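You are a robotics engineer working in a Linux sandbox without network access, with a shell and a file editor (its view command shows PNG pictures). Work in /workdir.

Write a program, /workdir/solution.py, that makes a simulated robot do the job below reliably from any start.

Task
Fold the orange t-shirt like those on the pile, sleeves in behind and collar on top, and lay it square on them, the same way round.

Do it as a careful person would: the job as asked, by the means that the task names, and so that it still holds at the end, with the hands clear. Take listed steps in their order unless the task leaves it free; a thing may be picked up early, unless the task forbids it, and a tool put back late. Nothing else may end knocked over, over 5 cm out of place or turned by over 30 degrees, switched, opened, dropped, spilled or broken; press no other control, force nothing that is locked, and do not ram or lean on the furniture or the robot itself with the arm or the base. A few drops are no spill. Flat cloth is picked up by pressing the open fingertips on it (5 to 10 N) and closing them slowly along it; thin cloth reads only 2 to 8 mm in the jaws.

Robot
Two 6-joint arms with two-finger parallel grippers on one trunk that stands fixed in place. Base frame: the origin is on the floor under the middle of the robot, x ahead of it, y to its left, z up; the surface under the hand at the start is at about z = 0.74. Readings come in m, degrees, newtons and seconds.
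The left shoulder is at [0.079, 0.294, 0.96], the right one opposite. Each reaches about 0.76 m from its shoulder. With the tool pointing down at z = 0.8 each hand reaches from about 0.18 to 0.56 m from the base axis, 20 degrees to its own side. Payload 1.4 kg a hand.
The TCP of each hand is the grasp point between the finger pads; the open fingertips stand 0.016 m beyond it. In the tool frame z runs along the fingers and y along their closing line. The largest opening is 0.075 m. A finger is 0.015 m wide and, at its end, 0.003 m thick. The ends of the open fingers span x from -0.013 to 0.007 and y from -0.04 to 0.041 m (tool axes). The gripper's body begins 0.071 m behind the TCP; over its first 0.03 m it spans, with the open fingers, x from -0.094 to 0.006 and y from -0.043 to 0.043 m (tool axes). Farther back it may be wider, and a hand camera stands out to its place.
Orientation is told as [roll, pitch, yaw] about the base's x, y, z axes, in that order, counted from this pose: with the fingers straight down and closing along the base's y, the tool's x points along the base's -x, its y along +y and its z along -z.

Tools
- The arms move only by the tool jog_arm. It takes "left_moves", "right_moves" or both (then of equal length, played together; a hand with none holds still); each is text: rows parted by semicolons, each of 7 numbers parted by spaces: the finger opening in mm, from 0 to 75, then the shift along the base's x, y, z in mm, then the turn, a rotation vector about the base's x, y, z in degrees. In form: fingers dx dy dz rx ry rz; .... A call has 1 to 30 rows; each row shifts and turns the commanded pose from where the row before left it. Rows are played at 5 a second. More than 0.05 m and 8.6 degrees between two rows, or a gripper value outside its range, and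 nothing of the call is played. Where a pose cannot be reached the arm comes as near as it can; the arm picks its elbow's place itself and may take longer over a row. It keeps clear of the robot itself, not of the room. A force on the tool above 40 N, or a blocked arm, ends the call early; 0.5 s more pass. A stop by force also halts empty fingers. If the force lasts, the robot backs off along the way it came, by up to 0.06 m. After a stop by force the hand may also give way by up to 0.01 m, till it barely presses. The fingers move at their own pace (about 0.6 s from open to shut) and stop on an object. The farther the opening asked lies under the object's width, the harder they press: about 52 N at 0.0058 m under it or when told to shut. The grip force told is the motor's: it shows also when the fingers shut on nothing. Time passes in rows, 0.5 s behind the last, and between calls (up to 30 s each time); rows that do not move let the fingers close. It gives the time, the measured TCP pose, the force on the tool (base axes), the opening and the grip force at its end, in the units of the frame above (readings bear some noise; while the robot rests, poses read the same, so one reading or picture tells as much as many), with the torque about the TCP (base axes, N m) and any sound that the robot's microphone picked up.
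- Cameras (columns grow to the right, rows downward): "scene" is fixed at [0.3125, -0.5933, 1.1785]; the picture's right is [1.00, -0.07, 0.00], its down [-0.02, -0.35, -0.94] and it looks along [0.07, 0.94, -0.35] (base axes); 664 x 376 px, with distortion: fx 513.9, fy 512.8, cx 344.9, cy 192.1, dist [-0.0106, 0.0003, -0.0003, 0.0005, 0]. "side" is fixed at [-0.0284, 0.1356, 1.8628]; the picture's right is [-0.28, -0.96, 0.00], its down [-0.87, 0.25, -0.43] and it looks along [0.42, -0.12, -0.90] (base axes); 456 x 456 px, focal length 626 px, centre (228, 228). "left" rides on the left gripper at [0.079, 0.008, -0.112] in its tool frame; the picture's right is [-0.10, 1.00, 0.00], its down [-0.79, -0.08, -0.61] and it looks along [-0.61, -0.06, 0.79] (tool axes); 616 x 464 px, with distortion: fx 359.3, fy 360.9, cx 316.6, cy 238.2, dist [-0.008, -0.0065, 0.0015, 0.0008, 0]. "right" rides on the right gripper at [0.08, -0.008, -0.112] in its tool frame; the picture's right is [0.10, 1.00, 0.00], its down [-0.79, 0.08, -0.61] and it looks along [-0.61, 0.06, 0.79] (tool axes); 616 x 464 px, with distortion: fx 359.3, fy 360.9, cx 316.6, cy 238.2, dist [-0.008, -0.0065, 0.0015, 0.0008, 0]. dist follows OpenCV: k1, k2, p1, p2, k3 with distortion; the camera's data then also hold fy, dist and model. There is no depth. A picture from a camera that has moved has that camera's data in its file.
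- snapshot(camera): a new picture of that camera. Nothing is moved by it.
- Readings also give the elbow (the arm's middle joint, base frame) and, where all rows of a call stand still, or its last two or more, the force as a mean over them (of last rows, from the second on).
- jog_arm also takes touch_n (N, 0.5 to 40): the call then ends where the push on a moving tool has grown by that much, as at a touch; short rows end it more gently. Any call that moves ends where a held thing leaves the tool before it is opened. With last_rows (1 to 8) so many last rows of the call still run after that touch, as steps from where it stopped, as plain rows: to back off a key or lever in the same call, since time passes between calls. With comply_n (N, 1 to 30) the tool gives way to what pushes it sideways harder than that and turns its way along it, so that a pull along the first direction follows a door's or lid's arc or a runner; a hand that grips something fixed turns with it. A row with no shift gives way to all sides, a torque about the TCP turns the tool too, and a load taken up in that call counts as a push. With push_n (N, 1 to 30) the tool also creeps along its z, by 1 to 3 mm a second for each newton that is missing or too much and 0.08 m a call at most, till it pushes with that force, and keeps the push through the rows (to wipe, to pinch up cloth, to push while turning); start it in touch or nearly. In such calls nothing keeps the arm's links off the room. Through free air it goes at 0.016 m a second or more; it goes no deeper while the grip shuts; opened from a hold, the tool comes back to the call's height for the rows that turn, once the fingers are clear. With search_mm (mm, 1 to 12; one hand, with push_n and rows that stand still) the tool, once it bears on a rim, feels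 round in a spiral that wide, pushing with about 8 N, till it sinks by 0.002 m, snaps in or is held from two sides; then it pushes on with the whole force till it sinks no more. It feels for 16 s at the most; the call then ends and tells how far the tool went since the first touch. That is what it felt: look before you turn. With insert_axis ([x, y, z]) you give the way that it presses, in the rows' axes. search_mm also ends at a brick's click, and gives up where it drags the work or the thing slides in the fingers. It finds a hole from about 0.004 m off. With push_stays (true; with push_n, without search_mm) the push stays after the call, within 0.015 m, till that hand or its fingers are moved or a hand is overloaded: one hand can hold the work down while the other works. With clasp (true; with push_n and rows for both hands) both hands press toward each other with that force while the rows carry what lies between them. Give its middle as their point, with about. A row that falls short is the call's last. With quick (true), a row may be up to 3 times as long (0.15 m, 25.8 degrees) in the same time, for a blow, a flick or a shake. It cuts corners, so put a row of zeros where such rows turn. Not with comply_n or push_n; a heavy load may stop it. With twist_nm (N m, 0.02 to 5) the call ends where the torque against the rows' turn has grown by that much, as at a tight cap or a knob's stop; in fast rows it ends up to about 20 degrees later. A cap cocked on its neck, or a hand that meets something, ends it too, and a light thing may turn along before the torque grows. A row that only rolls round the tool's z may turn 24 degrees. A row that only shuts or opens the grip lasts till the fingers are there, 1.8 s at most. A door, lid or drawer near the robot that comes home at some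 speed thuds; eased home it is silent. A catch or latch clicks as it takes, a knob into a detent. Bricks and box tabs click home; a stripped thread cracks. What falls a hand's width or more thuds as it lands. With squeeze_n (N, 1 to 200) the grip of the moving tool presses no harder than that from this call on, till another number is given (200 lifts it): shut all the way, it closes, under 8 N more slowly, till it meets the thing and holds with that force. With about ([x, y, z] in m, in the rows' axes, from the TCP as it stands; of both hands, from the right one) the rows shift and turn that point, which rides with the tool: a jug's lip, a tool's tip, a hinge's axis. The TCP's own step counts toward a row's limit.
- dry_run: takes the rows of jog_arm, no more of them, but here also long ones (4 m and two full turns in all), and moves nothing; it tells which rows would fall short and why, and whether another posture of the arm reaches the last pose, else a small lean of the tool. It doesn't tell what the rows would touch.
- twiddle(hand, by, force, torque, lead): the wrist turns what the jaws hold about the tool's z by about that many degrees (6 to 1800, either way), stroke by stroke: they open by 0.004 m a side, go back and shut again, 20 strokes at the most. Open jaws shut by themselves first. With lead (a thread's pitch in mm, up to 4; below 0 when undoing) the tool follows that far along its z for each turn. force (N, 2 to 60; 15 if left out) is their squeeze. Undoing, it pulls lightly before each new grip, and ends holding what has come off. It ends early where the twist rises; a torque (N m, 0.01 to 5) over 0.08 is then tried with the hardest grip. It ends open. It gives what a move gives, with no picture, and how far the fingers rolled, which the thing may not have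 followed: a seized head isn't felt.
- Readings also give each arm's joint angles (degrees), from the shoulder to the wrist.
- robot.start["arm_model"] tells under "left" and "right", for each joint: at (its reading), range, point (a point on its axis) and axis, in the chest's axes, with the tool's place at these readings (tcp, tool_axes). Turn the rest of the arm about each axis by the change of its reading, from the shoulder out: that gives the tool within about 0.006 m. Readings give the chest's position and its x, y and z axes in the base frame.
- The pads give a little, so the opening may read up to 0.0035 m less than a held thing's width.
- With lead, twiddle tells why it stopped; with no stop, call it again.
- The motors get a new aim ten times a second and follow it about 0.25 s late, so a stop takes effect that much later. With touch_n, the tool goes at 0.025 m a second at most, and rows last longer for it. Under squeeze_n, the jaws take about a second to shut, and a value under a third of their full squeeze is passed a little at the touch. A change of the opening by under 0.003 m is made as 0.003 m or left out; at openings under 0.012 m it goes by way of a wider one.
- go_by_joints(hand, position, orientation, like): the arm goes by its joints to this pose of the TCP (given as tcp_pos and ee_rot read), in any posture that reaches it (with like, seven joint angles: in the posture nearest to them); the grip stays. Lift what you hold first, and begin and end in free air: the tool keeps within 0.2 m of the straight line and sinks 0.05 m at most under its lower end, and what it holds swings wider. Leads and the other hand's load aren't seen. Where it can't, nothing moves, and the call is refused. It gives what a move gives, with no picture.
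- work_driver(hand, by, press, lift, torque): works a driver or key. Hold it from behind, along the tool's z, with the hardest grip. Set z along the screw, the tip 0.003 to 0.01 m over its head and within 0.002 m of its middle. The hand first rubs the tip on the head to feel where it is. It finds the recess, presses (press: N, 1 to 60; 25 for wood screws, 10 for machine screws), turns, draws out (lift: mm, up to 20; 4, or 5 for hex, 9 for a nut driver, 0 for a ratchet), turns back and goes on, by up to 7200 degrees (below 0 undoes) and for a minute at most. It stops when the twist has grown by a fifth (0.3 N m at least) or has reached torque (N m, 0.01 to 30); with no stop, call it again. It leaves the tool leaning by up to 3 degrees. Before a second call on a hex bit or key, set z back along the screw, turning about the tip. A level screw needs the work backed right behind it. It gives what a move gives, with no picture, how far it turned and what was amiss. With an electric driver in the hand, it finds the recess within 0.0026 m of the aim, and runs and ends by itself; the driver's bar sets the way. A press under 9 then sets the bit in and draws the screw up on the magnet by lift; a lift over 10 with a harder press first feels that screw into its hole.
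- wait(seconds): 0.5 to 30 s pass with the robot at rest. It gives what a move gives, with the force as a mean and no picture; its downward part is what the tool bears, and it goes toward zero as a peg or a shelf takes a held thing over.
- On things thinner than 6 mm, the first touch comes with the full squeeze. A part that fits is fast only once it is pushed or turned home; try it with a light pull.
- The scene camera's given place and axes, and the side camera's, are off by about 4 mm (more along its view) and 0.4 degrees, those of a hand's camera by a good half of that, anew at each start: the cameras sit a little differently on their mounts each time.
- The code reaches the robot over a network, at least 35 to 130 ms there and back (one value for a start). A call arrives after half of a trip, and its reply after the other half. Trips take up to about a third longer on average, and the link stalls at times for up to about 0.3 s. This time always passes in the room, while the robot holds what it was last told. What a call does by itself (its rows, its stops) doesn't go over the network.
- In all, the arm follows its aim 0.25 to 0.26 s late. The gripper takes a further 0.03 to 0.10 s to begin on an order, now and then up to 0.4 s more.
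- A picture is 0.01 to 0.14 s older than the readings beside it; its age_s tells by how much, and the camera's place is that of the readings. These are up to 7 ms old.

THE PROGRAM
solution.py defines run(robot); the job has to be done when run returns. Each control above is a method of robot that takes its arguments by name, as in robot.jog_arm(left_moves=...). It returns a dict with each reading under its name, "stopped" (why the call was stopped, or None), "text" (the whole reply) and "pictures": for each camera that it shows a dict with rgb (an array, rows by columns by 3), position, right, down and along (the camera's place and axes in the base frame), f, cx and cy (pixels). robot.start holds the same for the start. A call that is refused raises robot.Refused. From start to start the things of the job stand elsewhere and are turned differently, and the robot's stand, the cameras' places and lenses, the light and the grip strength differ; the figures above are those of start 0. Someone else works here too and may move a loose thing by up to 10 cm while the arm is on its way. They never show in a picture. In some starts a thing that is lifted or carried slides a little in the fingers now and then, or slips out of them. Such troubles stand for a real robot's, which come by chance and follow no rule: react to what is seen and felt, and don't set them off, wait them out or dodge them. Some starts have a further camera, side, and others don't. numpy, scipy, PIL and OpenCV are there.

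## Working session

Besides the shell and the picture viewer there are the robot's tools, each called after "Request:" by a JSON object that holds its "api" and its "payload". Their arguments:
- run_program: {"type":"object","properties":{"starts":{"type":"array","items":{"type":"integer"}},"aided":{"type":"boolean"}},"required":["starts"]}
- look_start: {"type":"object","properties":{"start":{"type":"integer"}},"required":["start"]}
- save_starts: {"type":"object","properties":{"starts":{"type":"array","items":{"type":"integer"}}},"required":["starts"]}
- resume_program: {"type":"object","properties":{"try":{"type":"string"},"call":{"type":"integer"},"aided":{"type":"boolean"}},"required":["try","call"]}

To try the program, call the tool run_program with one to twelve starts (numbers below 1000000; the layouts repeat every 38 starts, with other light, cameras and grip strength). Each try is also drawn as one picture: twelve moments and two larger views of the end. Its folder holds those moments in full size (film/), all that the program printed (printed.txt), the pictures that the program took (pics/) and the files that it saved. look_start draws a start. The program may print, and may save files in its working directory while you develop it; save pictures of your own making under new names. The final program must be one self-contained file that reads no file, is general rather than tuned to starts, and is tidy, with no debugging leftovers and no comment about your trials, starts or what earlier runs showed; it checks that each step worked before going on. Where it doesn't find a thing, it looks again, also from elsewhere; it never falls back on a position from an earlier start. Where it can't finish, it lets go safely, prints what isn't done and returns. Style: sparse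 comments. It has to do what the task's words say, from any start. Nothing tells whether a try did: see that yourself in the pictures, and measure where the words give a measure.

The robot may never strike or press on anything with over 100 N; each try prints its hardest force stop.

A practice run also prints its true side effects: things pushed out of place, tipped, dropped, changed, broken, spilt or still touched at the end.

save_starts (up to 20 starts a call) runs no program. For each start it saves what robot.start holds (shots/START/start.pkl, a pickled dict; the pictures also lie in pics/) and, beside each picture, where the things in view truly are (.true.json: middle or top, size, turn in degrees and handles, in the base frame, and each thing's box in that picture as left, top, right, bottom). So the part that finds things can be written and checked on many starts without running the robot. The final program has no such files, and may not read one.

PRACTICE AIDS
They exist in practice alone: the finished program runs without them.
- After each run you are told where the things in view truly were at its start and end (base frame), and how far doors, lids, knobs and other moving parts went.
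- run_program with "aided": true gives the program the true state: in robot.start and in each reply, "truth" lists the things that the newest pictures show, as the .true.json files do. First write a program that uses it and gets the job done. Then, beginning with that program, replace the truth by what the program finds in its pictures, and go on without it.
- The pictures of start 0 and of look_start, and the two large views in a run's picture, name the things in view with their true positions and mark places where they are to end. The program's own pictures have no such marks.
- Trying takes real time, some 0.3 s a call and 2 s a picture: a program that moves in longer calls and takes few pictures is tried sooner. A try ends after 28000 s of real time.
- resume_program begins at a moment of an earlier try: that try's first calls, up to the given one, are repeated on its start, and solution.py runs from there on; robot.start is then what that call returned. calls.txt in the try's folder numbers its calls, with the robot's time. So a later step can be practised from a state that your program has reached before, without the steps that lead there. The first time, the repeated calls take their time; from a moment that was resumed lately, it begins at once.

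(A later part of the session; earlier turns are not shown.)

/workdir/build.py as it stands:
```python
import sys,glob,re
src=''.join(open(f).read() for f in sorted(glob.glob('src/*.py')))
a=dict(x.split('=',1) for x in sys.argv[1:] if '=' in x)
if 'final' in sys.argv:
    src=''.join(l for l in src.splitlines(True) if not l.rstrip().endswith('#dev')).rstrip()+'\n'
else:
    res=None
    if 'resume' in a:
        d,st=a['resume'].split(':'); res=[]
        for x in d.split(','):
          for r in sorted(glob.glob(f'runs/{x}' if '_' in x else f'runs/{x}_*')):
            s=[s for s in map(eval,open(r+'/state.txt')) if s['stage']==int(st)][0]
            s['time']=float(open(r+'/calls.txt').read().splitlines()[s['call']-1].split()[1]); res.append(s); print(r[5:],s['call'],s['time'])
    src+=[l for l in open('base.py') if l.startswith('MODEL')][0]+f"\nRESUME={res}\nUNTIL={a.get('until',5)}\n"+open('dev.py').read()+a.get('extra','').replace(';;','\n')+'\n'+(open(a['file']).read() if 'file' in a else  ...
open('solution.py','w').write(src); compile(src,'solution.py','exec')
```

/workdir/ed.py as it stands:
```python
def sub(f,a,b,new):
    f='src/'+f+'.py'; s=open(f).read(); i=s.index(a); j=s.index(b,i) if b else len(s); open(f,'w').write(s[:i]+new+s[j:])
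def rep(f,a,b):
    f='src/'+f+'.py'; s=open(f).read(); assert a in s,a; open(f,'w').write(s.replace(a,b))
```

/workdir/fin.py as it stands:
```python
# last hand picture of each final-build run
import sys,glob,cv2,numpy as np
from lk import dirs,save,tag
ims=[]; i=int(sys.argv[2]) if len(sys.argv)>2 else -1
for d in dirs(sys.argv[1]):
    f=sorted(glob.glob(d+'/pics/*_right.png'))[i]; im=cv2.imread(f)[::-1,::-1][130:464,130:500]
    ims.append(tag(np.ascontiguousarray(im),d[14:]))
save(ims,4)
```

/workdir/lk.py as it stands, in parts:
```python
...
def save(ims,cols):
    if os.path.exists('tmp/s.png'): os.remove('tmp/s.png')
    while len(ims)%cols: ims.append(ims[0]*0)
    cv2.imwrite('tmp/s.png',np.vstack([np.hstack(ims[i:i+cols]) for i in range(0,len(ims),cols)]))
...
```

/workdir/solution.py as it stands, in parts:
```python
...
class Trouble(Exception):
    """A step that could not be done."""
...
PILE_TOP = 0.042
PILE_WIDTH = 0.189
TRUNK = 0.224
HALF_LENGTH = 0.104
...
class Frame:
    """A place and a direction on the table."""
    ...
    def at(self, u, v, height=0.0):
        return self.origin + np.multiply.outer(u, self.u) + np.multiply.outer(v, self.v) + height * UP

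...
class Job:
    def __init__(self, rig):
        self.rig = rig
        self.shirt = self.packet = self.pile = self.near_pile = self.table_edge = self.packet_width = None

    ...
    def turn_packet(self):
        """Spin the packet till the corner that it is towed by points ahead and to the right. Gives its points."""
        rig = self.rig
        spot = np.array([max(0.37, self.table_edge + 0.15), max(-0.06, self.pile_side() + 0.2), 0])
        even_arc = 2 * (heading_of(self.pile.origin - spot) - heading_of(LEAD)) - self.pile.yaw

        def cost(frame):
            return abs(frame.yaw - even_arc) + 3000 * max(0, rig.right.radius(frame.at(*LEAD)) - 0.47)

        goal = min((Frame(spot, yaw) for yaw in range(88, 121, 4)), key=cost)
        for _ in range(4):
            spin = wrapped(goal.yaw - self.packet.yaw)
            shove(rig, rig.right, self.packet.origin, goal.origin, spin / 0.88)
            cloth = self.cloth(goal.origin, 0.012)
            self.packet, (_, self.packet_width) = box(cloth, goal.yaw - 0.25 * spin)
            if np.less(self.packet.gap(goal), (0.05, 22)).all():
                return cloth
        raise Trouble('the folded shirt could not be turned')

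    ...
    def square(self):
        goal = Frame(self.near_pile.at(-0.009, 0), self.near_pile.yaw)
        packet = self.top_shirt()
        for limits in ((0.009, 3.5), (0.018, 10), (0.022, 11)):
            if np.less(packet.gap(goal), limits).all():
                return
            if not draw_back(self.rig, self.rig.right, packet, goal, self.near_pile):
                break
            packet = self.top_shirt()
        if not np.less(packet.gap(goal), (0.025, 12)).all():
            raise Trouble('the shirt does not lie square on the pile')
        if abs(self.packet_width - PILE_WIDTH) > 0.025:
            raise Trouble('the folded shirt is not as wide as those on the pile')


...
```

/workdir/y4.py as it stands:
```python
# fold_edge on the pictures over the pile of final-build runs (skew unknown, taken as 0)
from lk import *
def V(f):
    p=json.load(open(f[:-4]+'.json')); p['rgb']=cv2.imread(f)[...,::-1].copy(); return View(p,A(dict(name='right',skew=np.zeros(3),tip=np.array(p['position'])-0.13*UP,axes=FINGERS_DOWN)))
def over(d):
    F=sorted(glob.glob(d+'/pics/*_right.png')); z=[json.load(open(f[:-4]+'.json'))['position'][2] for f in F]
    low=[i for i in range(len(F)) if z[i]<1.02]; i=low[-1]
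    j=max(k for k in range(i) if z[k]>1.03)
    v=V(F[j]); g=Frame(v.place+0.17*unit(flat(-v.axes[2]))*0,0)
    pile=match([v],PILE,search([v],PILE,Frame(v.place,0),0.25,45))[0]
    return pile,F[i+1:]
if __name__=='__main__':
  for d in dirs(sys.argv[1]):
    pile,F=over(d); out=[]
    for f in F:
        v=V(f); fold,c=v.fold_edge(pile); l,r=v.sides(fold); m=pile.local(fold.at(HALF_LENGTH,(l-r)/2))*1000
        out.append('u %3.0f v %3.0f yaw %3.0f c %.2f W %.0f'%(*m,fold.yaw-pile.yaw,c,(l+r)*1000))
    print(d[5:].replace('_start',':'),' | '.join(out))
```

View /workdir/tmp/s.png

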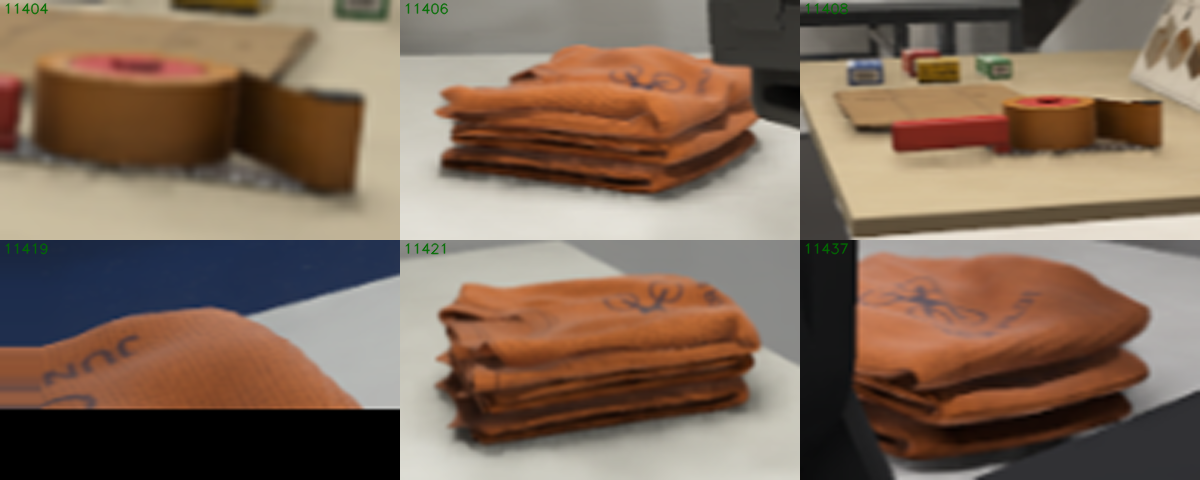

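```bash
cd /workdir && grep -n "packet_width\|PILE_WIDTH" src/*.py | cut -c1-170; python3 - <<'E'
from ed import *
rep('a_geom',"PILE_WIDTH = 0.189\n","PILE_LENGTH = 0.218\nPILE_WIDTH = 0.189\n")
rep('e_job',"self.shirt = self.packet = self.pile = self.near_pile = self.table_edge = self.packet_width = None",
 "self.shirt = self.packet = self.pile = self.near_pile = None\n        self.table_edge = self.packet_length = self.packet_width = None")
rep('e_job',"(_, self.packet_width) = box","(self.packet_length, self.packet_width) = box")
rep('e_job',"""        goal = Frame(self.near_pile.at(-0.009, 0), self.near_pile.yaw)
""","""        overhang = np.clip((self.packet_length - PILE_LENGTH) / 2, 0, 0.012)
        goal = Frame(self.near_pile.at(-0.009 - overhang, 0), self.near_pile.yaw)
""")
rep('e_job',"""        if abs(self.packet_width - PILE_WIDTH) > 0.025:
            raise Trouble('the folded shirt is not as wide as those on the pile')
""","""        if max(abs(self.packet_length - PILE_LENGTH), abs(self.packet_width - PILE_WIDTH)) > 0.025:
            raise Trouble('the folded shirt is not the size of those on the pile')
""")
E
python3 build.py final && cp solution.py final_072.py && rm -rf src_072 && cp -r src src_072 && diff final_071.py final_072.py; awk 'length>120' solution.py | wc -l
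```

```text
src/a_geom.py:44:PILE_WIDTH = 0.189
src/e_job.py:32:        self.shirt = self.packet = self.pile = self.near_pile = self.table_edge = self.packet_width = None
src/e_job.py:217:            self.packet, (_, self.packet_width) = box(cloth, goal.yaw - 0.25 * spin)
src/e_job.py:218:            note('packet', self.packet, _, self.packet_width, error(self.packet, 'packet'))  #dev
src/e_job.py:239:        aside = np.clip(0.8 * (PILE_WIDTH - self.packet_width), -0.012, 0.012)
src/e_job.py:279:            if clearness > 0.04 and abs(left + right - PILE_WIDTH) < 0.06:
src/e_job.py:294:        if abs(self.packet_width - PILE_WIDTH) > 0.025:
43a44
> PILE_LENGTH = 0.218
777c778,779
<         self.shirt = self.packet = self.pile = self.near_pile = self.table_edge = self.packet_width = None
---
>         self.shirt = self.packet = self.pile = self.near_pile = None
>         self.table_edge = self.packet_length = self.packet_width = None
954c956
<             self.packet, (_, self.packet_width) = box(cloth, goal.yaw - 0.25 * spin)
---
>             self.packet, (self.packet_length, self.packet_width) = box(cloth, goal.yaw - 0.25 * spin)
1016c1018,1019
<         goal = Frame(self.near_pile.at(-0.009, 0), self.near_pile.yaw)
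---
>         overhang = np.clip((self.packet_length - PILE_LENGTH) / 2, 0, 0.012)
>         goal = Frame(self.near_pile.at(-0.009 - overhang, 0), self.near_pile.yaw)
1026,1027c1029,1030
<         if abs(self.packet_width - PILE_WIDTH) > 0.025:
<             raise Trouble('the folded shirt is not as wide as those on the pile')
---
>         if max(abs(self.packet_length - PILE_LENGTH), abs(self.packet_width - PILE_WIDTH)) > 0.025:
>             raise Trouble('the folded shirt is not the size of those on the pile')
0
```

Request:
{"api": "run_program", "payload": {"starts": [13300,13301,13302,13305,13307,13309,13310,13311,13316,13317,13326,13337]}}

```text
start 13300: the program ran to its end; ended at 247 s after 147 calls; force stops 0; side effects: none; picture: runs/072_start13300/film.png
truly, at the start (base frame, m): orange t-shirt middle [0.538, 0.072, 0.742], its own corners (two of the hem, then the upper outer ends) [[0.327, -0.12, 0.742], [0.289, 0.211, 0.742], [0.624, 0.335, 0.743], [0.68, -0.166, 0.743]], the middle of its top edge [0.74, 0.094, 0.742], 100% lying open; folded orange t-shirt middle [0.42, -0.393, 0.771], turned -118.0 degrees; folded orange t-shirt middle [0.428, -0.39, 0.75], turned -120.0 degrees
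truly, at the end (base frame, m): orange t-shirt middle [0.405, -0.39, 0.794], its own corners (two of the hem, then the upper outer ends) [[0.489, -0.424, 0.792], [0.462, -0.451, 0.791], [0.385, -0.422, 0.79], [0.421, -0.447, 0.799]], the middle of its top edge [0.511, -0.438, 0.783], 28% lying open; folded orange t-shirt middle [0.42, -0.393, 0.771], turned -118.0 degrees; folded orange t-shirt middle [0.429, -0.39, 0.75], turned -120.0 degrees

start 13301: the program ran to its end; ended at 262 s after 156 calls; force stops 0; side effects: none; picture: runs/072_start13301/film.png
truly, at the start (base frame, m): orange t-shirt middle [0.514, 0.113, 0.742], its own corners (two of the hem, then the upper outer ends) [[0.315, -0.091, 0.742], [0.257, 0.237, 0.742], [0.584, 0.382, 0.743], [0.671, -0.116, 0.743]], the middle of its top edge [0.714, 0.148, 0.742], 100% lying open; folded orange t-shirt middle [0.421, -0.3, 0.771], turned -105.0 degrees; folded orange t-shirt middle [0.431, -0.3, 0.75], turned -108.0 degrees
truly, at the end (base frame, m): orange t-shirt middle [0.417, -0.297, 0.793], its own corners (two of the hem, then the upper outer ends) [[0.516, -0.321, 0.791], [0.492, -0.355, 0.79], [0.413, -0.337, 0.787], [0.432, -0.296, 0.791]], the middle of its top edge [0.525, -0.311, 0.795], 30% lying open; folded orange t-shirt middle [0.423, -0.301, 0.771], turned -105.0 degrees; folded orange t-shirt middle [0.432, -0.301, 0.75], turned -108.0 degrees

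start 13302: the program ran to its end; ended at 241 s after 144 calls; force stops 0; side effects: none; picture: runs/072_start13302/film.png
truly, at the start (base frame, m): orange t-shirt middle [0.523, -0.023, 0.742], its own corners (two of the hem, then the upper outer ends) [[0.297, -0.196, 0.742], [0.287, 0.137, 0.742], [0.63, 0.233, 0.743], [0.645, -0.272, 0.743]], the middle of its top edge [0.726, -0.017, 0.742], 100% lying open; folded orange t-shirt middle [0.468, -0.493, 0.771], turned -95.0 degrees; folded orange t-shirt middle [0.478, -0.494, 0.75], turned -98.0 degrees
truly, at the end (base frame, m): orange t-shirt middle [0.467, -0.493, 0.793], its own corners (two of the hem, then the upper outer ends) [[0.567, -0.488, 0.79], [0.561, -0.519, 0.79], [0.495, -0.446, 0.791], [0.494, -0.531, 0.795]], the middle of its top edge [0.572, -0.501, 0.791], 27% lying open; folded orange t-shirt middle [0.473, -0.493, 0.771], turned -95.0 degrees; folded orange t-shirt middle [0.482, -0.495, 0.75], turned -98.0 degrees

start 13305: the program ran to its end; ended at 274 s after 158 calls; force stops 0; side effects: none; picture: runs/072_start13305/film.png
truly, at the start (base frame, m): orange t-shirt middle [0.481, -0.034, 0.742], its own corners (two of the hem, then the upper outer ends) [[0.234, -0.175, 0.742], [0.268, 0.156, 0.742], [0.621, 0.206, 0.743], [0.569, -0.296, 0.743]], the middle of its top edge [0.683, -0.054, 0.742], 100% lying open; folded orange t-shirt middle [0.47, -0.453, 0.771], turned -89.0 degrees; folded orange t-shirt middle [0.48, -0.449, 0.75], turned -92.0 degrees
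truly, at the end (base frame, m): orange t-shirt middle [0.469, -0.456, 0.794], its own corners (two of the hem, then the upper outer ends) [[0.571, -0.434, 0.791], [0.565, -0.454, 0.791], [0.456, -0.427, 0.788], [0.497, -0.493, 0.797]], the middle of its top edge [0.576, -0.46, 0.793], 26% lying open; folded orange t-shirt middle [0.471, -0.453, 0.771], turned -89.0 degrees; folded orange t-shirt middle [0.482, -0.449, 0.75], turned -92.0 degrees

start 13307: the program ran to its end; ended at 319 s after 171 calls; force stops 0; side effects: none; picture: runs/072_start13307/film.png
truly, at the start (base frame, m): orange t-shirt middle [0.523, -0.089, 0.742], its own corners (two of the hem, then the upper outer ends) [[0.347, -0.314, 0.742], [0.254, 0.006, 0.742], [0.563, 0.185, 0.743], [0.703, -0.3, 0.743]], the middle of its top edge [0.718, -0.033, 0.742], 100% lying open; folded orange t-shirt middle [0.501, -0.569, 0.771], turned -75.0 degrees; folded orange t-shirt middle [0.511, -0.557, 0.75], turned -77.0 degrees
truly, at the end (base frame, m): orange t-shirt middle [0.358, -0.594, 0.771], its own corners (two of the hem, then the upper outer ends) [[0.398, -0.628, 0.8], [0.475, -0.569, 0.797], [0.337, -0.557, 0.782], [0.33, -0.645, 0.778]], the middle of its top edge [0.351, -0.625, 0.804], 23% lying open; folded orange t-shirt middle [0.502, -0.57, 0.771], turned -74.0 degrees; folded orange t-shirt middle [0.512, -0.557, 0.75], turned -77.0 degrees
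Stopped, because the shirt does not lie square on the pile. Not done: squaring it with the pile

start 13309: the program ran to its end; ended at 251 s after 145 calls; force stops 0; side effects: none; picture: runs/072_start13309/film.png
truly, at the start (base frame, m): orange t-shirt middle [0.513, -0.02, 0.742], its own corners (two of the hem, then the upper outer ends) [[0.257, -0.146, 0.742], [0.312, 0.183, 0.742], [0.668, 0.21, 0.743], [0.584, -0.288, 0.743]], the middle of its top edge [0.713, -0.054, 0.742], 100% lying open; folded orange t-shirt middle [0.421, -0.48, 0.771], turned -71.0 degrees; folded orange t-shirt middle [0.429, -0.47, 0.75], turned -74.0 degrees
truly, at the end (base frame, m): orange t-shirt middle [0.414, -0.482, 0.793], its own corners (two of the hem, then the upper outer ends) [[0.501, -0.435, 0.79], [0.508, -0.468, 0.79], [0.419, -0.456, 0.787], [0.431, -0.496, 0.794]], the middle of its top edge [0.514, -0.446, 0.79], 28% lying open; folded orange t-shirt middle [0.422, -0.48, 0.771], turned -71.0 degrees; folded orange t-shirt middle [0.43, -0.47, 0.75], turned -74.0 degrees

start 13310: the program ran to its end; ended at 255 s after 151 calls; force stops 0; side effects: none; picture: runs/072_start13310/film.png
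truly, at the start (base frame, m): orange t-shirt middle [0.503, -0.06, 0.742], its own corners (two of the hem, then the upper outer ends) [[0.246, -0.184, 0.742], [0.304, 0.144, 0.742], [0.66, 0.169, 0.743], [0.572, -0.329, 0.743]], the middle of its top edge [0.703, -0.095, 0.742], 100% lying open; folded orange t-shirt middle [0.492, -0.498, 0.771], turned -66.0 degrees; folded orange t-shirt middle [0.499, -0.492, 0.75], turned -68.0 degrees
truly, at the end (base frame, m): orange t-shirt middle [0.488, -0.502, 0.794], its own corners (two of the hem, then the upper outer ends) [[0.566, -0.445, 0.793], [0.58, -0.481, 0.791], [0.515, -0.563, 0.791], [0.505, -0.505, 0.801]], the middle of its top edge [0.585, -0.448, 0.788], 28% lying open; folded orange t-shirt middle [0.493, -0.498, 0.771], turned -66.0 degrees; folded orange t-shirt middle [0.501, -0.491, 0.75], turned -68.0 degrees

start 13311: the program ran to its end; ended at 224 s after 135 calls; force stops 0; side effects: none; picture: runs/072_start13311/film.png
truly, at the start (base frame, m): orange t-shirt middle [0.531, 0.111, 0.742], its own corners (two of the hem, then the upper outer ends) [[0.354, -0.113, 0.742], [0.263, 0.207, 0.742], [0.572, 0.385, 0.743], [0.71, -0.101, 0.743]], the middle of its top edge [0.726, 0.166, 0.742], 100% lying open; folded orange t-shirt middle [0.474, -0.38, 0.771], turned -112.0 degrees; folded orange t-shirt middle [0.483, -0.376, 0.75], turned -115.0 degrees
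truly, at the end (base frame, m): orange t-shirt middle [0.497, -0.398, 0.803], its own corners (two of the hem, then the upper outer ends) [[0.582, -0.405, 0.786], [0.571, -0.442, 0.787], [0.518, -0.395, 0.802], [0.511, -0.44, 0.798]], the middle of its top edge [0.591, -0.419, 0.79], 20% lying open; folded orange t-shirt middle [0.465, -0.379, 0.771], turned -110.0 degrees; folded orange t-shirt middle [0.482, -0.376, 0.75], turned -114.0 degrees

start 13316: the program ran to its end; ended at 252 s after 149 calls; force stops 0; side effects: none; picture: runs/072_start13316/film.png
truly, at the start (base frame, m): orange t-shirt middle [0.466, 0.088, 0.742], its own corners (two of the hem, then the upper outer ends) [[0.206, -0.03, 0.742], [0.272, 0.296, 0.742], [0.628, 0.313, 0.743], [0.529, -0.182, 0.743]], the middle of its top edge [0.665, 0.048, 0.742], 100% lying open; folded orange t-shirt middle [0.415, -0.418, 0.771], turned -88.0 degrees; folded orange t-shirt middle [0.425, -0.413, 0.75], turned -90.0 degrees
truly, at the end (base frame, m): orange t-shirt middle [0.395, -0.42, 0.793], its own corners (two of the hem, then the upper outer ends) [[0.47, -0.406, 0.791], [0.462, -0.435, 0.79], [0.414, -0.378, 0.79], [0.45, -0.467, 0.796]], the middle of its top edge [0.52, -0.411, 0.783], 28% lying open

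start 13317: the program ran to its end; ended at 278 s after 169 calls; force stops 0; side effects: none; picture: runs/072_start13317/film.png
truly, at the start (base frame, m): orange t-shirt middle [0.425, 0.001, 0.742], its own corners (two of the hem, then the upper outer ends) [[0.191, -0.162, 0.742], [0.197, 0.171, 0.742], [0.544, 0.251, 0.743], [0.536, -0.253, 0.743]], the middle of its top edge [0.628, -0.003, 0.742], 100% lying open
truly, at the end (base frame, m): orange t-shirt middle [0.487, -0.478, 0.793], its own corners (two of the hem, then the upper outer ends) [[0.567, -0.416, 0.79], [0.577, -0.46, 0.79], [0.505, -0.456, 0.786], [0.506, -0.484, 0.795]], the middle of its top edge [0.58, -0.433, 0.788], 30% lying open; folded orange t-shirt middle [0.494, -0.476, 0.771], turned -63.0 degrees; folded orange t-shirt middle [0.501, -0.47, 0.75], turned -66.0 degrees

start 13326: the program ran to its end; ended at 242 s after 146 calls; force stops 0; side effects: none; picture: runs/072_start13326/film.png
truly, at the start (base frame, m): orange t-shirt middle [0.504, -0.06, 0.742], its own corners (two of the hem, then the upper outer ends) [[0.282, -0.238, 0.742], [0.264, 0.094, 0.742], [0.605, 0.199, 0.743], [0.632, -0.305, 0.743]], the middle of its top edge [0.707, -0.049, 0.742], 100% lying open; folded orange t-shirt middle [0.381, -0.429, 0.771], turned -83.0 degrees; folded orange t-shirt middle [0.393, -0.419, 0.75], turned -85.0 degrees
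truly, at the end (base frame, m): orange t-shirt middle [0.381, -0.433, 0.793], its own corners (two of the hem, then the upper outer ends) [[0.469, -0.403, 0.791], [0.469, -0.437, 0.793], [0.402, -0.402, 0.789], [0.413, -0.48, 0.795]], the middle of its top edge [0.493, -0.434, 0.783], 27% lying open; folded orange t-shirt middle [0.383, -0.428, 0.771], turned -83.0 degrees; folded orange t-shirt middle [0.395, -0.419, 0.75], turned -85.0 degrees

start 13337: the program ran to its end; ended at 274 s after 158 calls; force stops 0; side effects: none; picture: runs/072_start13337/film.png
truly, at the start (base frame, m): orange t-shirt middle [0.55, 0.126, 0.742], its own corners (two of the hem, then the upper outer ends) [[0.345, -0.072, 0.742], [0.297, 0.257, 0.742], [0.627, 0.392, 0.743], [0.7, -0.107, 0.743]], the middle of its top edge [0.751, 0.155, 0.742], 100% lying open; folded orange t-shirt middle [0.452, -0.298, 0.771], turned -99.0 degrees; folded orange t-shirt middle [0.462, -0.301, 0.75], turned -101.0 degrees
truly, at the end (base frame, m): orange t-shirt middle [0.457, -0.303, 0.793], its own corners (two of the hem, then the upper outer ends) [[0.543, -0.308, 0.791], [0.531, -0.326, 0.791], [0.499, -0.274, 0.79], [0.479, -0.325, 0.794]], the middle of its top edge [0.569, -0.313, 0.78], 30% lying open; folded orange t-shirt middle [0.455, -0.299, 0.771], turned -99.0 degrees; folded orange t-shirt middle [0.465, -0.302, 0.75], turned -101.0 degrees
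```

```bash
cd /workdir && sed -i "s/note('packet', self.packet, _, self.packet_width/note('packet', self.packet, self.packet_length, self.packet_width/" src/e_job.py; python3 fin.py 072; python3 -c "
import cv2; im=cv2.imread('tmp/s.png'); cv2.imwrite('tmp/s.png',cv2.resize(im,None,fx=0.8,fy=0.8,interpolation=cv2.INTER_AREA))"; python3 y4.py 072
```

```text
072:13300 u  37 v -13 yaw  -9 c 0.35 W 188 | u -20 v  -5 yaw  -2 c 0.07 W 184
072:13301 u  32 v -17 yaw -15 c 0.33 W 208 | u  -8 v   0 yaw   1 c 0.27 W 208
072:13302 u  24 v  -6 yaw  -4 c 0.33 W 189 | u  -1 v  -2 yaw   0 c 0.25 W 186
072:13305 u  42 v  -3 yaw   0 c 0.36 W 180 | u   7 v   2 yaw   0 c 0.31 W 177
072:13307 u  21 v  -4 yaw  -7 c 0.37 W 192 | u -14 v   2 yaw   0 c 0.06 W 187 | u  95 v -11 yaw -13 c 0.08 W 164 | u  97 v   0 yaw  -2 c 0.13 W 167
072:13309 u  32 v -13 yaw  -8 c 0.37 W 189 | u  -0 v   3 yaw   1 c 0.09 W 188
072:13310 u  23 v   2 yaw  -1 c 0.37 W 192 | u  -3 v   2 yaw  -0 c 0.12 W 188
072:13311 u -24 v   1 yaw   2 c 0.06 W 167
072:13316 u   7 v  13 yaw  -2 c 0.33 W 184 | u -25 v   1 yaw  -1 c 0.07 W 183
072:13317 u  32 v -30 yaw -17 c 0.37 W 202 | u  -8 v   2 yaw  -1 c 0.23 W 204
072:13326 u  25 v  -4 yaw   4 c 0.37 W 191 | u  -3 v  -5 yaw  -0 c 0.24 W 187
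072:13337 u  24 v  -5 yaw  -5 c 0.35 W 195 | u  -4 v  -4 yaw  -0 c 0.28 W 193
```

View /workdir/tmp/s.png

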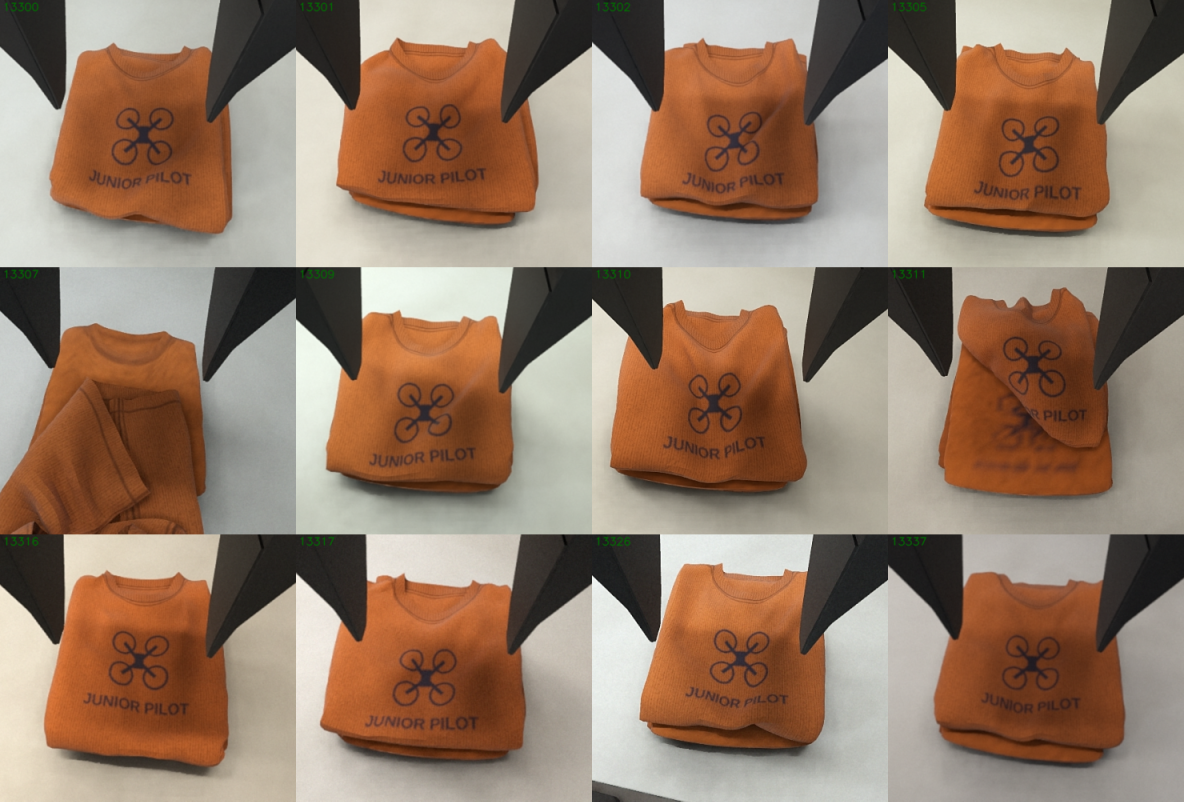

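```bash
cd /workdir && python3 - <<'E'
from PIL import Image, ImageDraw
import glob
A=sorted(glob.glob('runs/072_start13307/pics/*right.png'))[-4:-1]
B=sorted(glob.glob('runs/072_start13311/pics/*t.png'))
F=A+B[-8:-4]+B[-2:-1]
W,H=400,301
im=Image.new('RGB',(W*4,H*2))
for i,n in enumerate(F):
    p=Image.open(n).convert('RGB').resize((W,H))
    ImageDraw.Draw(p).text((4,4),n[14:19]+' '+n[-14:],fill=(0,255,0))
    im.paste(p,((i%4)*W,(i//4)*H))
im.save('tmp/s.png')
E
tail -n 18 runs/072_start13311/calls.txt | tr '\n' ';'
```

```text
118 187.4 s jog_arm;119 187.5 s snapshot;120 189.4 s jog_arm;121 189.4 s snapshot;122 193.0 s jog_arm;123 193.0 s snapshot;124 194.0 s jog_arm;125 194.8 s jog_arm;126 195.5 s jog_arm;127 198.5 s jog_arm;128 201.1 s jog_arm;129 201.8 s jog_arm;130 208.9 s jog_arm;131 215.5 s jog_arm;132 218.5 s jog_arm;133 221.1 s jog_arm;134 221.1 s snapshot;135 223.8 s jog_arm;
```

View /workdir/tmp/s.png

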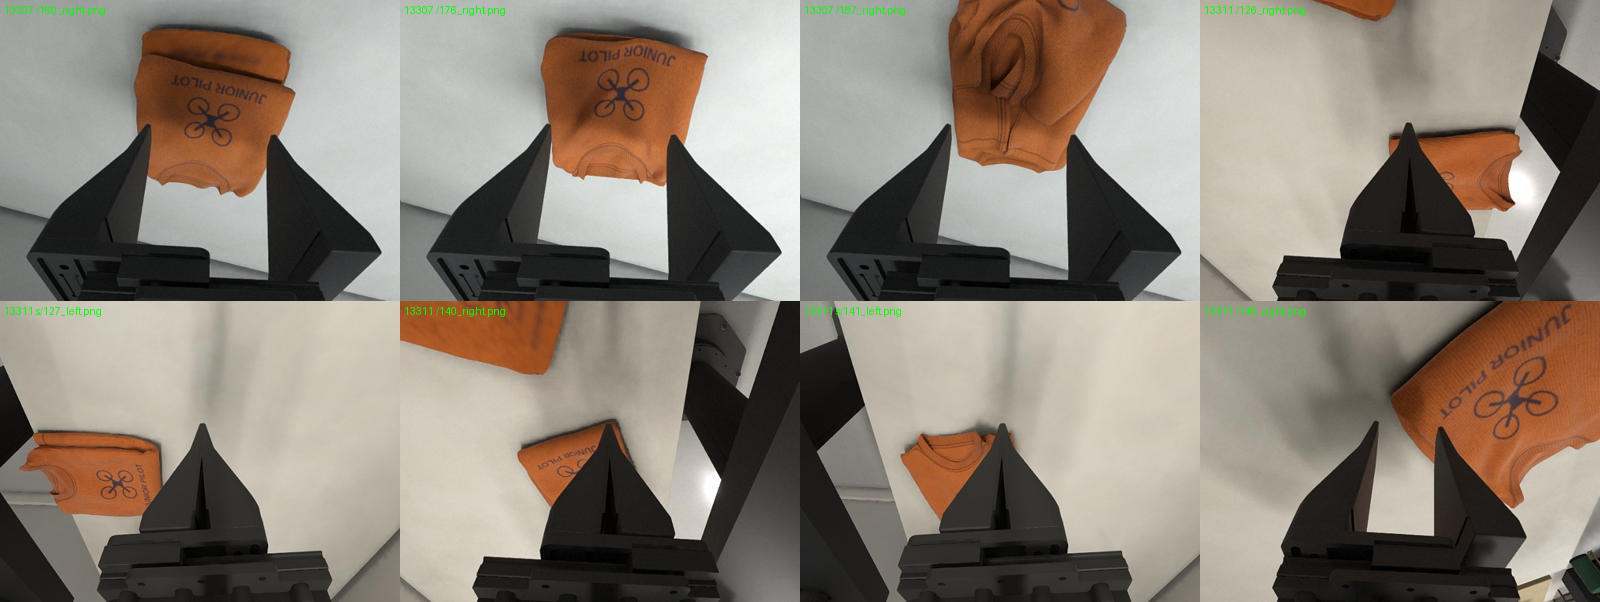

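```bash
cd /workdir; wc -l src/*; cat src/e_job.py
```

```text
  146 src/a_geom.py
  201 src/b_vis.py
  218 src/c_arm.py
  195 src/d_moves.py
  318 src/e_job.py
 1078 total
def course(arm, packet, goal):
    """The way of a hand that tows a packet by its point LEAD from the table onto the pile.

    The packet follows like a cart with its axle behind the hand, the nearer the higher the hand is.
    Gives the hand's places and headings, and where the point would come to lie if it were dropped.
    """
    first, last = (toward(frame.yaw + heading_of(LEAD)) for frame in (packet, goal))
    start, end = packet.at(*LEAD) - TRAIL * first, goal.at(*LEAD) - (TRAIL + 0.03) * last
    share = np.linspace(0, 1, 44)[:, None]

    def plan(onward, back):
        axle = ((1 - share)**3 * start + 3 * share * (1 - share)**2 * (start + onward * first)
                + 3 * share**2 * (1 - share) * (end - back * last) + share**3 * end)
        axle = np.vstack([axle, end + np.outer(shares(6) * 0.03, last)])
        ways = np.gradient(axle, axis=0)
        steps = np.linalg.norm(ways, axis=1)
        ways, run = ways / steps[:, None], np.cumsum(steps) - steps[0]
        stages = [0, 0.05, 0.12, run[-1] - 0.07, run[-1] - 0.02, run[-1]]
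        heights = np.interp(run, stages, [0, 0.08, TOW_HEIGHT, TOW_HEIGHT, PILE_TOP + 0.05, PILE_TOP + 0.016])
        places = axle + ways * np.interp(run, stages, TRAIL - np.array([0, 0.025, 0.064, 0.06, 0.02, 0]))[:, None]
        curvature = np.linalg.norm(np.gradient(ways, axis=0), axis=1) / steps * (1 + 0.5 * run / run[-1])
        cost = curvature.max() + 60 * max(0, arm.radius(places).max() - 0.57)
        return cost, places + np.outer(heights, UP), ways, axle + TRAIL * ways

    handles = np.arange(0.06, 0.33, 0.02)
    return min((plan(onward, back) for onward in handles for back in handles), key=lambda choice: choice[0])[1:]


class Job:
    def __init__(self, rig):
        self.rig = rig
        self.shirt = self.packet = self.pile = self.near_pile = None
        self.table_edge = self.packet_length = self.packet_width = None

    def find_shirt(self, views):
        guess = self.shirt or Frame(np.array([0.27, 0, 0]), 0)
        for offset in (0, 0.1, -0.1, 0):
            rough = search(views, SHIRT, guess, 0.3, 45) if views else guess
            views = self.rig.survey(rough.at(0.18, 0) if rough else guess.at(0.18, offset))
            rough = search(views, SHIRT, rough or guess, 0.2, 45)
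            if rough:
                self.shirt, quality = match(views, SHIRT, rough, calibrate=True)
                note('shirt', self.shirt, quality, [arm.skew for arm in self.rig.arms], error(self.shirt, 'shirt'))  #dev
                if quality > 0.7:
                    return views
            views += self.rig.look_round()
        raise Trouble('the shirt was not found lying flat')

    def find_pile(self):
        guess = self.pile or Frame(np.array([0.42, -0.45, 0]), -10)
        cloth = (self.packet, PILE) if self.packet else (self.shirt, SHIRT)
        for offset in (0, 0, -0.12, 0.12, 0, 0):
            view = self.rig.overlook(guess.at(-0.07, offset), guess.yaw, 0.21)
            rough = search([view], PILE, Frame(guess.origin, 0), 0.25, 45, cloth)
            if rough:
                pile, quality = match([view], PILE, rough)
                note('pile', pile, quality, error(pile, 'pile'))  #dev
                if quality > 0.8 and np.less(pile.gap(guess), (0.035, 8)).all() and not offset:
                    self.pile = pile
                    return
                guess = pile if quality > 0.6 else rough
        raise Trouble('the pile was not found')

    def sight_pile(self):
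        """Find the pile again. Gives its frame as seen from close by, where the arm's own errors cancel."""
        for _ in range(3):
            self.find_pile()
            pile, quality = match([self.rig.overlook(self.pile.at(-0.06, -0.035), self.pile.yaw, 0.1)], PILE, self.pile)
            note('close', pile, quality, error(pile, 'pile'))  #dev
            if quality > 0.6 and np.less(pile.gap(self.pile), (0.03, 6)).all():
                return pile
        raise Trouble('the pile could not be made out from close by')

    def pile_side(self):
        return self.pile.at(*PILE.outline.T)[:, 1].max()

    def cloth(self, middle, height):
        for offset in (0, 0.06, -0.06):
            points = silhouette(self.rig.survey(middle + [offset, 0, 0]), Frame(middle, 0), height, self.pile)
            if points is not None:
                return points
        raise Trouble('the shirt was lost from sight')

    def prepare(self):
        views = self.find_shirt([View(picture, getattr(self.rig, name, None))
                                 for name, picture in self.rig.robot.start['pictures'].items()])
        self.table_edge = table_edge(views + self.rig.look_round(), self.shirt.at(*SHIRT.outline.T)[:, 0].min())
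        self.find_pile()
        self.place_shirt()

    def place_shirt(self):
        """Slide the shirt to where both hands reach all of it."""
        goal = Frame(np.array([max(0.23, self.table_edge + 0.004), max(0, self.pile_side() + 0.262), 0]), 2)
        note('edge', self.table_edge, 'goal', goal)  #dev
        for distance, angle in ((0.012, 3), (0.02, 4), (0.025, 5), (0.03, 6), (0.03, 6)):
            if np.less(self.shirt.gap(goal), (distance, angle)).all():
                return
            drag(self.rig, self.shirt, goal)
            self.shirt = goal
            self.find_shirt([])
        raise Trouble('the shirt could not be slid within reach')

    def fold_hem(self, arm, corner=None):
        """Lay a corner of the hem onto the shirt's back. False if that corner wasn't got hold of."""
        rig, shirt = self.rig, self.shirt
        corner = shirt.at(*SHIRT.outline[1] * [1, arm.side]) if corner is None else corner
        out, axes = arm.side * shirt.v, pointed(upright(shirt.yaw), -shirt.u, 8)
        rig.make_room(arm)
        held = pinch(rig, arm, corner, out, HEM_GRIP, self.pile, axes, 0.018 * shirt.u)
        if held is not None:
            end = shirt.at(0.018, arm.side * (2 * HALF_WIDTH - 0.138))
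            lay_in(rig, arm, held, end, out, axes, lean=22, count=12, release=HEM_RELEASE)
        return held is not None

    def fold_in(self, arm, corner, end):
        """Lay a corner that lies outside the fold line onto the shirt's back."""
        rig, shirt = self.rig, self.shirt
        out = arm.side * shirt.v
        rig.make_room(arm)
        held = pinch(rig, arm, corner, out, SLEEVE_GRIP, self.pile)
        if held is not None:
            lay_in(rig, arm, held, end, out, upright(shirt.yaw), lean=15, count=20, release=SLEEVE_RELEASE)

    def fold_side(self, arm):
        """Fold in whatever still lies outside the fold line on one side."""
        shirt, out = self.shirt, arm.side * self.shirt.v
        for _ in range(5):
            cloth = self.cloth(shirt.at(0.2, 0), 0.005)
            u, v = (shirt.local(cloth) * [1, arm.side]).T
            note('profile', arm.name, [v[abs(u - a) < 0.01].max(initial=0) for a in (0.02, 0.1, 0.2, 0.3, 0.38)], v.max(), u[v.argmax()])  #dev
            if v.max() < HALF_WIDTH + 0.035:
                return
            corner = outermost(cloth, out)
            if v[u < 0.06].max(initial=0) > HALF_WIDTH + 0.04:
                self.fold_hem(arm, outermost(cloth[u < 0.1], unit(out - shirt.u)))
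            elif v.max() > 0.19:
                self.fold_in(arm, corner, shirt.at(0.336, arm.side * (2 * HALF_WIDTH - 0.225) + 0.004))
            else:
                self.fold_in(arm, corner, corner - out * (2 * (v.max() - HALF_WIDTH) - SLEEVE_GRIP.depth))
        raise Trouble(f'the {arm.name} side could not be folded in')

    def fold_sides(self):
        right, left = self.rig.arms
        for _ in range(3):
            if self.fold_hem(right):
                break
            self.find_shirt([])
            self.place_shirt()
        self.fold_side(right)
        left_half = Shape(SHIRT.outline[:11], SHIRT.heights)
        shirt, quality = match([self.rig.look(right), self.rig.look(left)], left_half, self.shirt)
        note('left half', shirt, quality, shirt.gap(self.shirt))  #dev
        if quality > 0.6:
            self.shirt = shirt
        self.fold_hem(left)
        self.fold_side(left)

    def fold_half(self):
        """Bring the shoulders over to the hem, which turns the chest and the collar up."""
        rig = self.rig
        middle = self.shirt.at(0.22, 0)
        for attempt in range(5):
            cloth = self.cloth(middle, 0.006)
            frame, size = box(cloth, 0)
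            middle = frame.origin
            note('strip', frame, size)  #dev
            if size[0] < 0.3:
                self.packet = Frame(middle, frame.yaw + 180)
                return
            aside = frame.at(0.19, 0)[1]
            if abs(aside) > 0.03 + 0.01 * attempt:
                shove(rig, rig.right if aside < 0 else rig.left, frame.at(0.05, 0), frame.at(0.05, -0.7 * aside))
                continue
            u, v = frame.local(cloth).T
            hem = np.percentile(u[abs(v) < 0.07], 0.5)
            self.bring_over(Frame(frame.at(hem, v[abs(u - hem - 0.05) < 0.03].mean()), frame.yaw), cloth)
        raise Trouble('the shirt could not be folded in half')

    def bring_over(self, strip, cloth):
        rig = self.rig
        rig.travel({arm: arm.pose(strip.at(0.3, arm.side * 0.17, 0.11), upright(strip.yaw - arm.side * 32), 0.03)
                    for arm in rig.arms})
        for arm in rig.arms:
            out = toward(strip.yaw + arm.side * 58)
            if pinch(rig, arm, outermost(cloth, out), out, SHOULDER_GRIP, self.pile) is None:
                return let_go(rig, *rig.arms)
        # Each hand goes to its mirror image across the fold, or the cloth would slew the lower half round.
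        strip = Frame(strip.origin, heading_of(rig.right.tip + rig.left.tip - 2 * strip.origin))
        held = strip.local(np.array([arm.tip for arm in rig.arms]))
        note('held', strip, held)  #dev
        paths, ends = {}, {}
        for arm, (u, v) in zip(rig.arms, held):
            end = strip.at(0.021 + held[:, 0].mean() - u, v + arm.side * 0.004)
            axes = pointed(pointed(upright(strip.yaw - arm.side * 90), -arm.side * strip.v, 26), strip.u, 5)
            paths[arm] = [arm.pose(tip, blend(arm.aim.axes, axes, share), 0)
                          for share, tip in arc(raised(arm.aim.tip, 0), end, 0.028, 26)]
            stroke = strip.u * np.clip(end[0] - TRUNK, 0, 0.04)
            ends[arm] = [Pose(end - stroke * share + UP * height, axes, opening) for share, height, opening in (
                (0.1, 0.028, 0.01), (0.2, 0.028, 0.018), (0.3, 0.028, 0.024), (0.5, 0.024, 0.024),
                (0.8, 0.024, 0.024), (1, 0.034, 0.024), (1, 0.07, 0.024), (0.5, 0.11, 0.024))]
        if carry(rig, paths):
            rig.play(ends)

    def turn_packet(self):
        """Spin the packet till the corner that it is towed by points ahead and to the right. Gives its points."""
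        rig = self.rig
        spot = np.array([max(0.37, self.table_edge + 0.15), max(-0.06, self.pile_side() + 0.2), 0])
        even_arc = 2 * (heading_of(self.pile.origin - spot) - heading_of(LEAD)) - self.pile.yaw

        def cost(frame):
            return abs(frame.yaw - even_arc) + 3000 * max(0, rig.right.radius(frame.at(*LEAD)) - 0.47)

        goal = min((Frame(spot, yaw) for yaw in range(88, 121, 4)), key=cost)
        for _ in range(4):
            spin = wrapped(goal.yaw - self.packet.yaw)
            shove(rig, rig.right, self.packet.origin, goal.origin, spin / 0.88)
            cloth = self.cloth(goal.origin, 0.012)
            self.packet, (self.packet_length, self.packet_width) = box(cloth, goal.yaw - 0.25 * spin)
            note('packet', self.packet, self.packet_length, self.packet_width, error(self.packet, 'packet'))  #dev
            if np.less(self.packet.gap(goal), (0.05, 22)).all():
                return cloth
        raise Trouble('the folded shirt could not be turned')

    def tow(self, cloth, pile):
        """Draw the packet onto the pile by a corner of its fold. False if that corner wasn't got hold of."""
        rig, arm = self.rig, self.rig.right

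        def take(corner, way):
            return pinch(rig, arm, corner, way, PACKET_GRIP, pile, upright(heading_of(way) + 90))

        def pose(tip, way):
            return arm.pose(tip, pointed(upright(heading_of(way) + 90), -way, 20), 0)

        way = toward(self.packet.yaw + heading_of(LEAD))
        held = take(outermost(cloth, way), way)
        if held is None:
            return False
        packet = Frame(self.packet.origin + held - self.packet.at(*LEAD), self.packet.yaw)
        # It lags behind the turn, and is laid down a little short, since it can only be pulled square.
        aside = np.clip(0.8 * (PILE_WIDTH - self.packet_width), -0.012, 0.012)
        goal = Frame(pile.at(0.02, aside), pile.yaw - 3.3)
        note('goal', goal)  #dev
        places, ways, drops = course(arm, packet, goal)
        path, done = list(map(pose, places, ways)), 1
        for _ in range(4):
            rig.play({arm: path[done:] + path[-1:]}, 0.02)
            done = progress(arm, path)
            if np.linalg.norm(drops[done] - drops[-1]) < 0.025:
                break
            note('SLIP')  #dev
            if not arm.holds():
                on_pile = outside(pile.local(drops[done:done + 1]), PILE.outline)[0] < 0.01
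                corner = raised(drops[done] + ways[done] * PACKET_GRIP.depth, PILE_TOP if on_pile else 0)
                if take(corner, ways[done]) is None:
                    raise Trouble('the folded shirt slipped from the hand')
        else:
            raise Trouble('the folded shirt could not be drawn onto the pile')
        rig.settle({arm: places[-1]}, 0.004)
        peek(rig, arm)  #dev
        put_down(rig, arm, upright(heading_of(ways[-1]) + 90), ways[-1])
        return True

    def stack(self):
        for _ in range(3):
            cloth = self.turn_packet()
            self.rig.make_room(self.rig.right)
            self.near_pile = self.sight_pile()
            if self.tow(cloth, self.near_pile):
                return
        raise Trouble('the folded shirt could not be got hold of')

    def top_shirt(self):
        """The frame of the shirt that lies on the pile, carried over to the pile as seen from close by."""
        for aside in (0, 0.05, -0.05):
            view = self.rig.overlook(self.pile.at(-0.095, aside), self.pile.yaw, 0.21)
            fold, clearness = view.fold_edge(self.pile)
            left, right = view.sides(fold)
            middle = self.pile.local(fold.at(HALF_LENGTH, (left - right) / 2))
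            note('print', clearness, middle, fold.yaw - self.pile.yaw, left + right)  #dev
            if clearness > 0.04 and abs(left + right - PILE_WIDTH) < 0.06:
                return Frame(self.near_pile.at(*middle), self.near_pile.yaw + fold.yaw - self.pile.yaw)
        raise Trouble('the shirt was not found on the pile')

    def square(self):
        overhang = np.clip((self.packet_length - PILE_LENGTH) / 2, 0, 0.012)
        goal = Frame(self.near_pile.at(-0.009 - overhang, 0), self.near_pile.yaw)
        packet = self.top_shirt()
        for limits in ((0.009, 3.5), (0.018, 10), (0.022, 11)):
            if np.less(packet.gap(goal), limits).all():
                return
            if not draw_back(self.rig, self.rig.right, packet, goal, self.near_pile):
                break
            packet = self.top_shirt()
        if not np.less(packet.gap(goal), (0.025, 12)).all():
            raise Trouble('the shirt does not lie square on the pile')
        if max(abs(self.packet_length - PILE_LENGTH), abs(self.packet_width - PILE_WIDTH)) > 0.025:
            raise Trouble('the folded shirt is not the size of those on the pile')


def run(robot):
    rig = Rig(robot)
    job = Job(rig)
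    steps = [(job.prepare, 'bringing the shirt within reach'), (job.fold_sides, 'folding the sleeves in'),
             (job.fold_half, 'folding the shirt in half'), (job.stack, 'laying it on the pile'),
             (job.square, 'squaring it with the pile')]
    steps = staged(job, steps)  #dev
    try:
        while steps:
            steps[0][0]()
            steps.pop(0)
    except (Trouble, robot.Refused) as trouble:
        print(f'Stopped, because {trouble}. Not done: ' + ', '.join(name for _, name in steps))
        with suppress(robot.Refused):
            let_go(rig, *rig.arms)
    inspect(job)  #dev
    with suppress(Trouble, robot.Refused):
        rig.park(*rig.arms)
```

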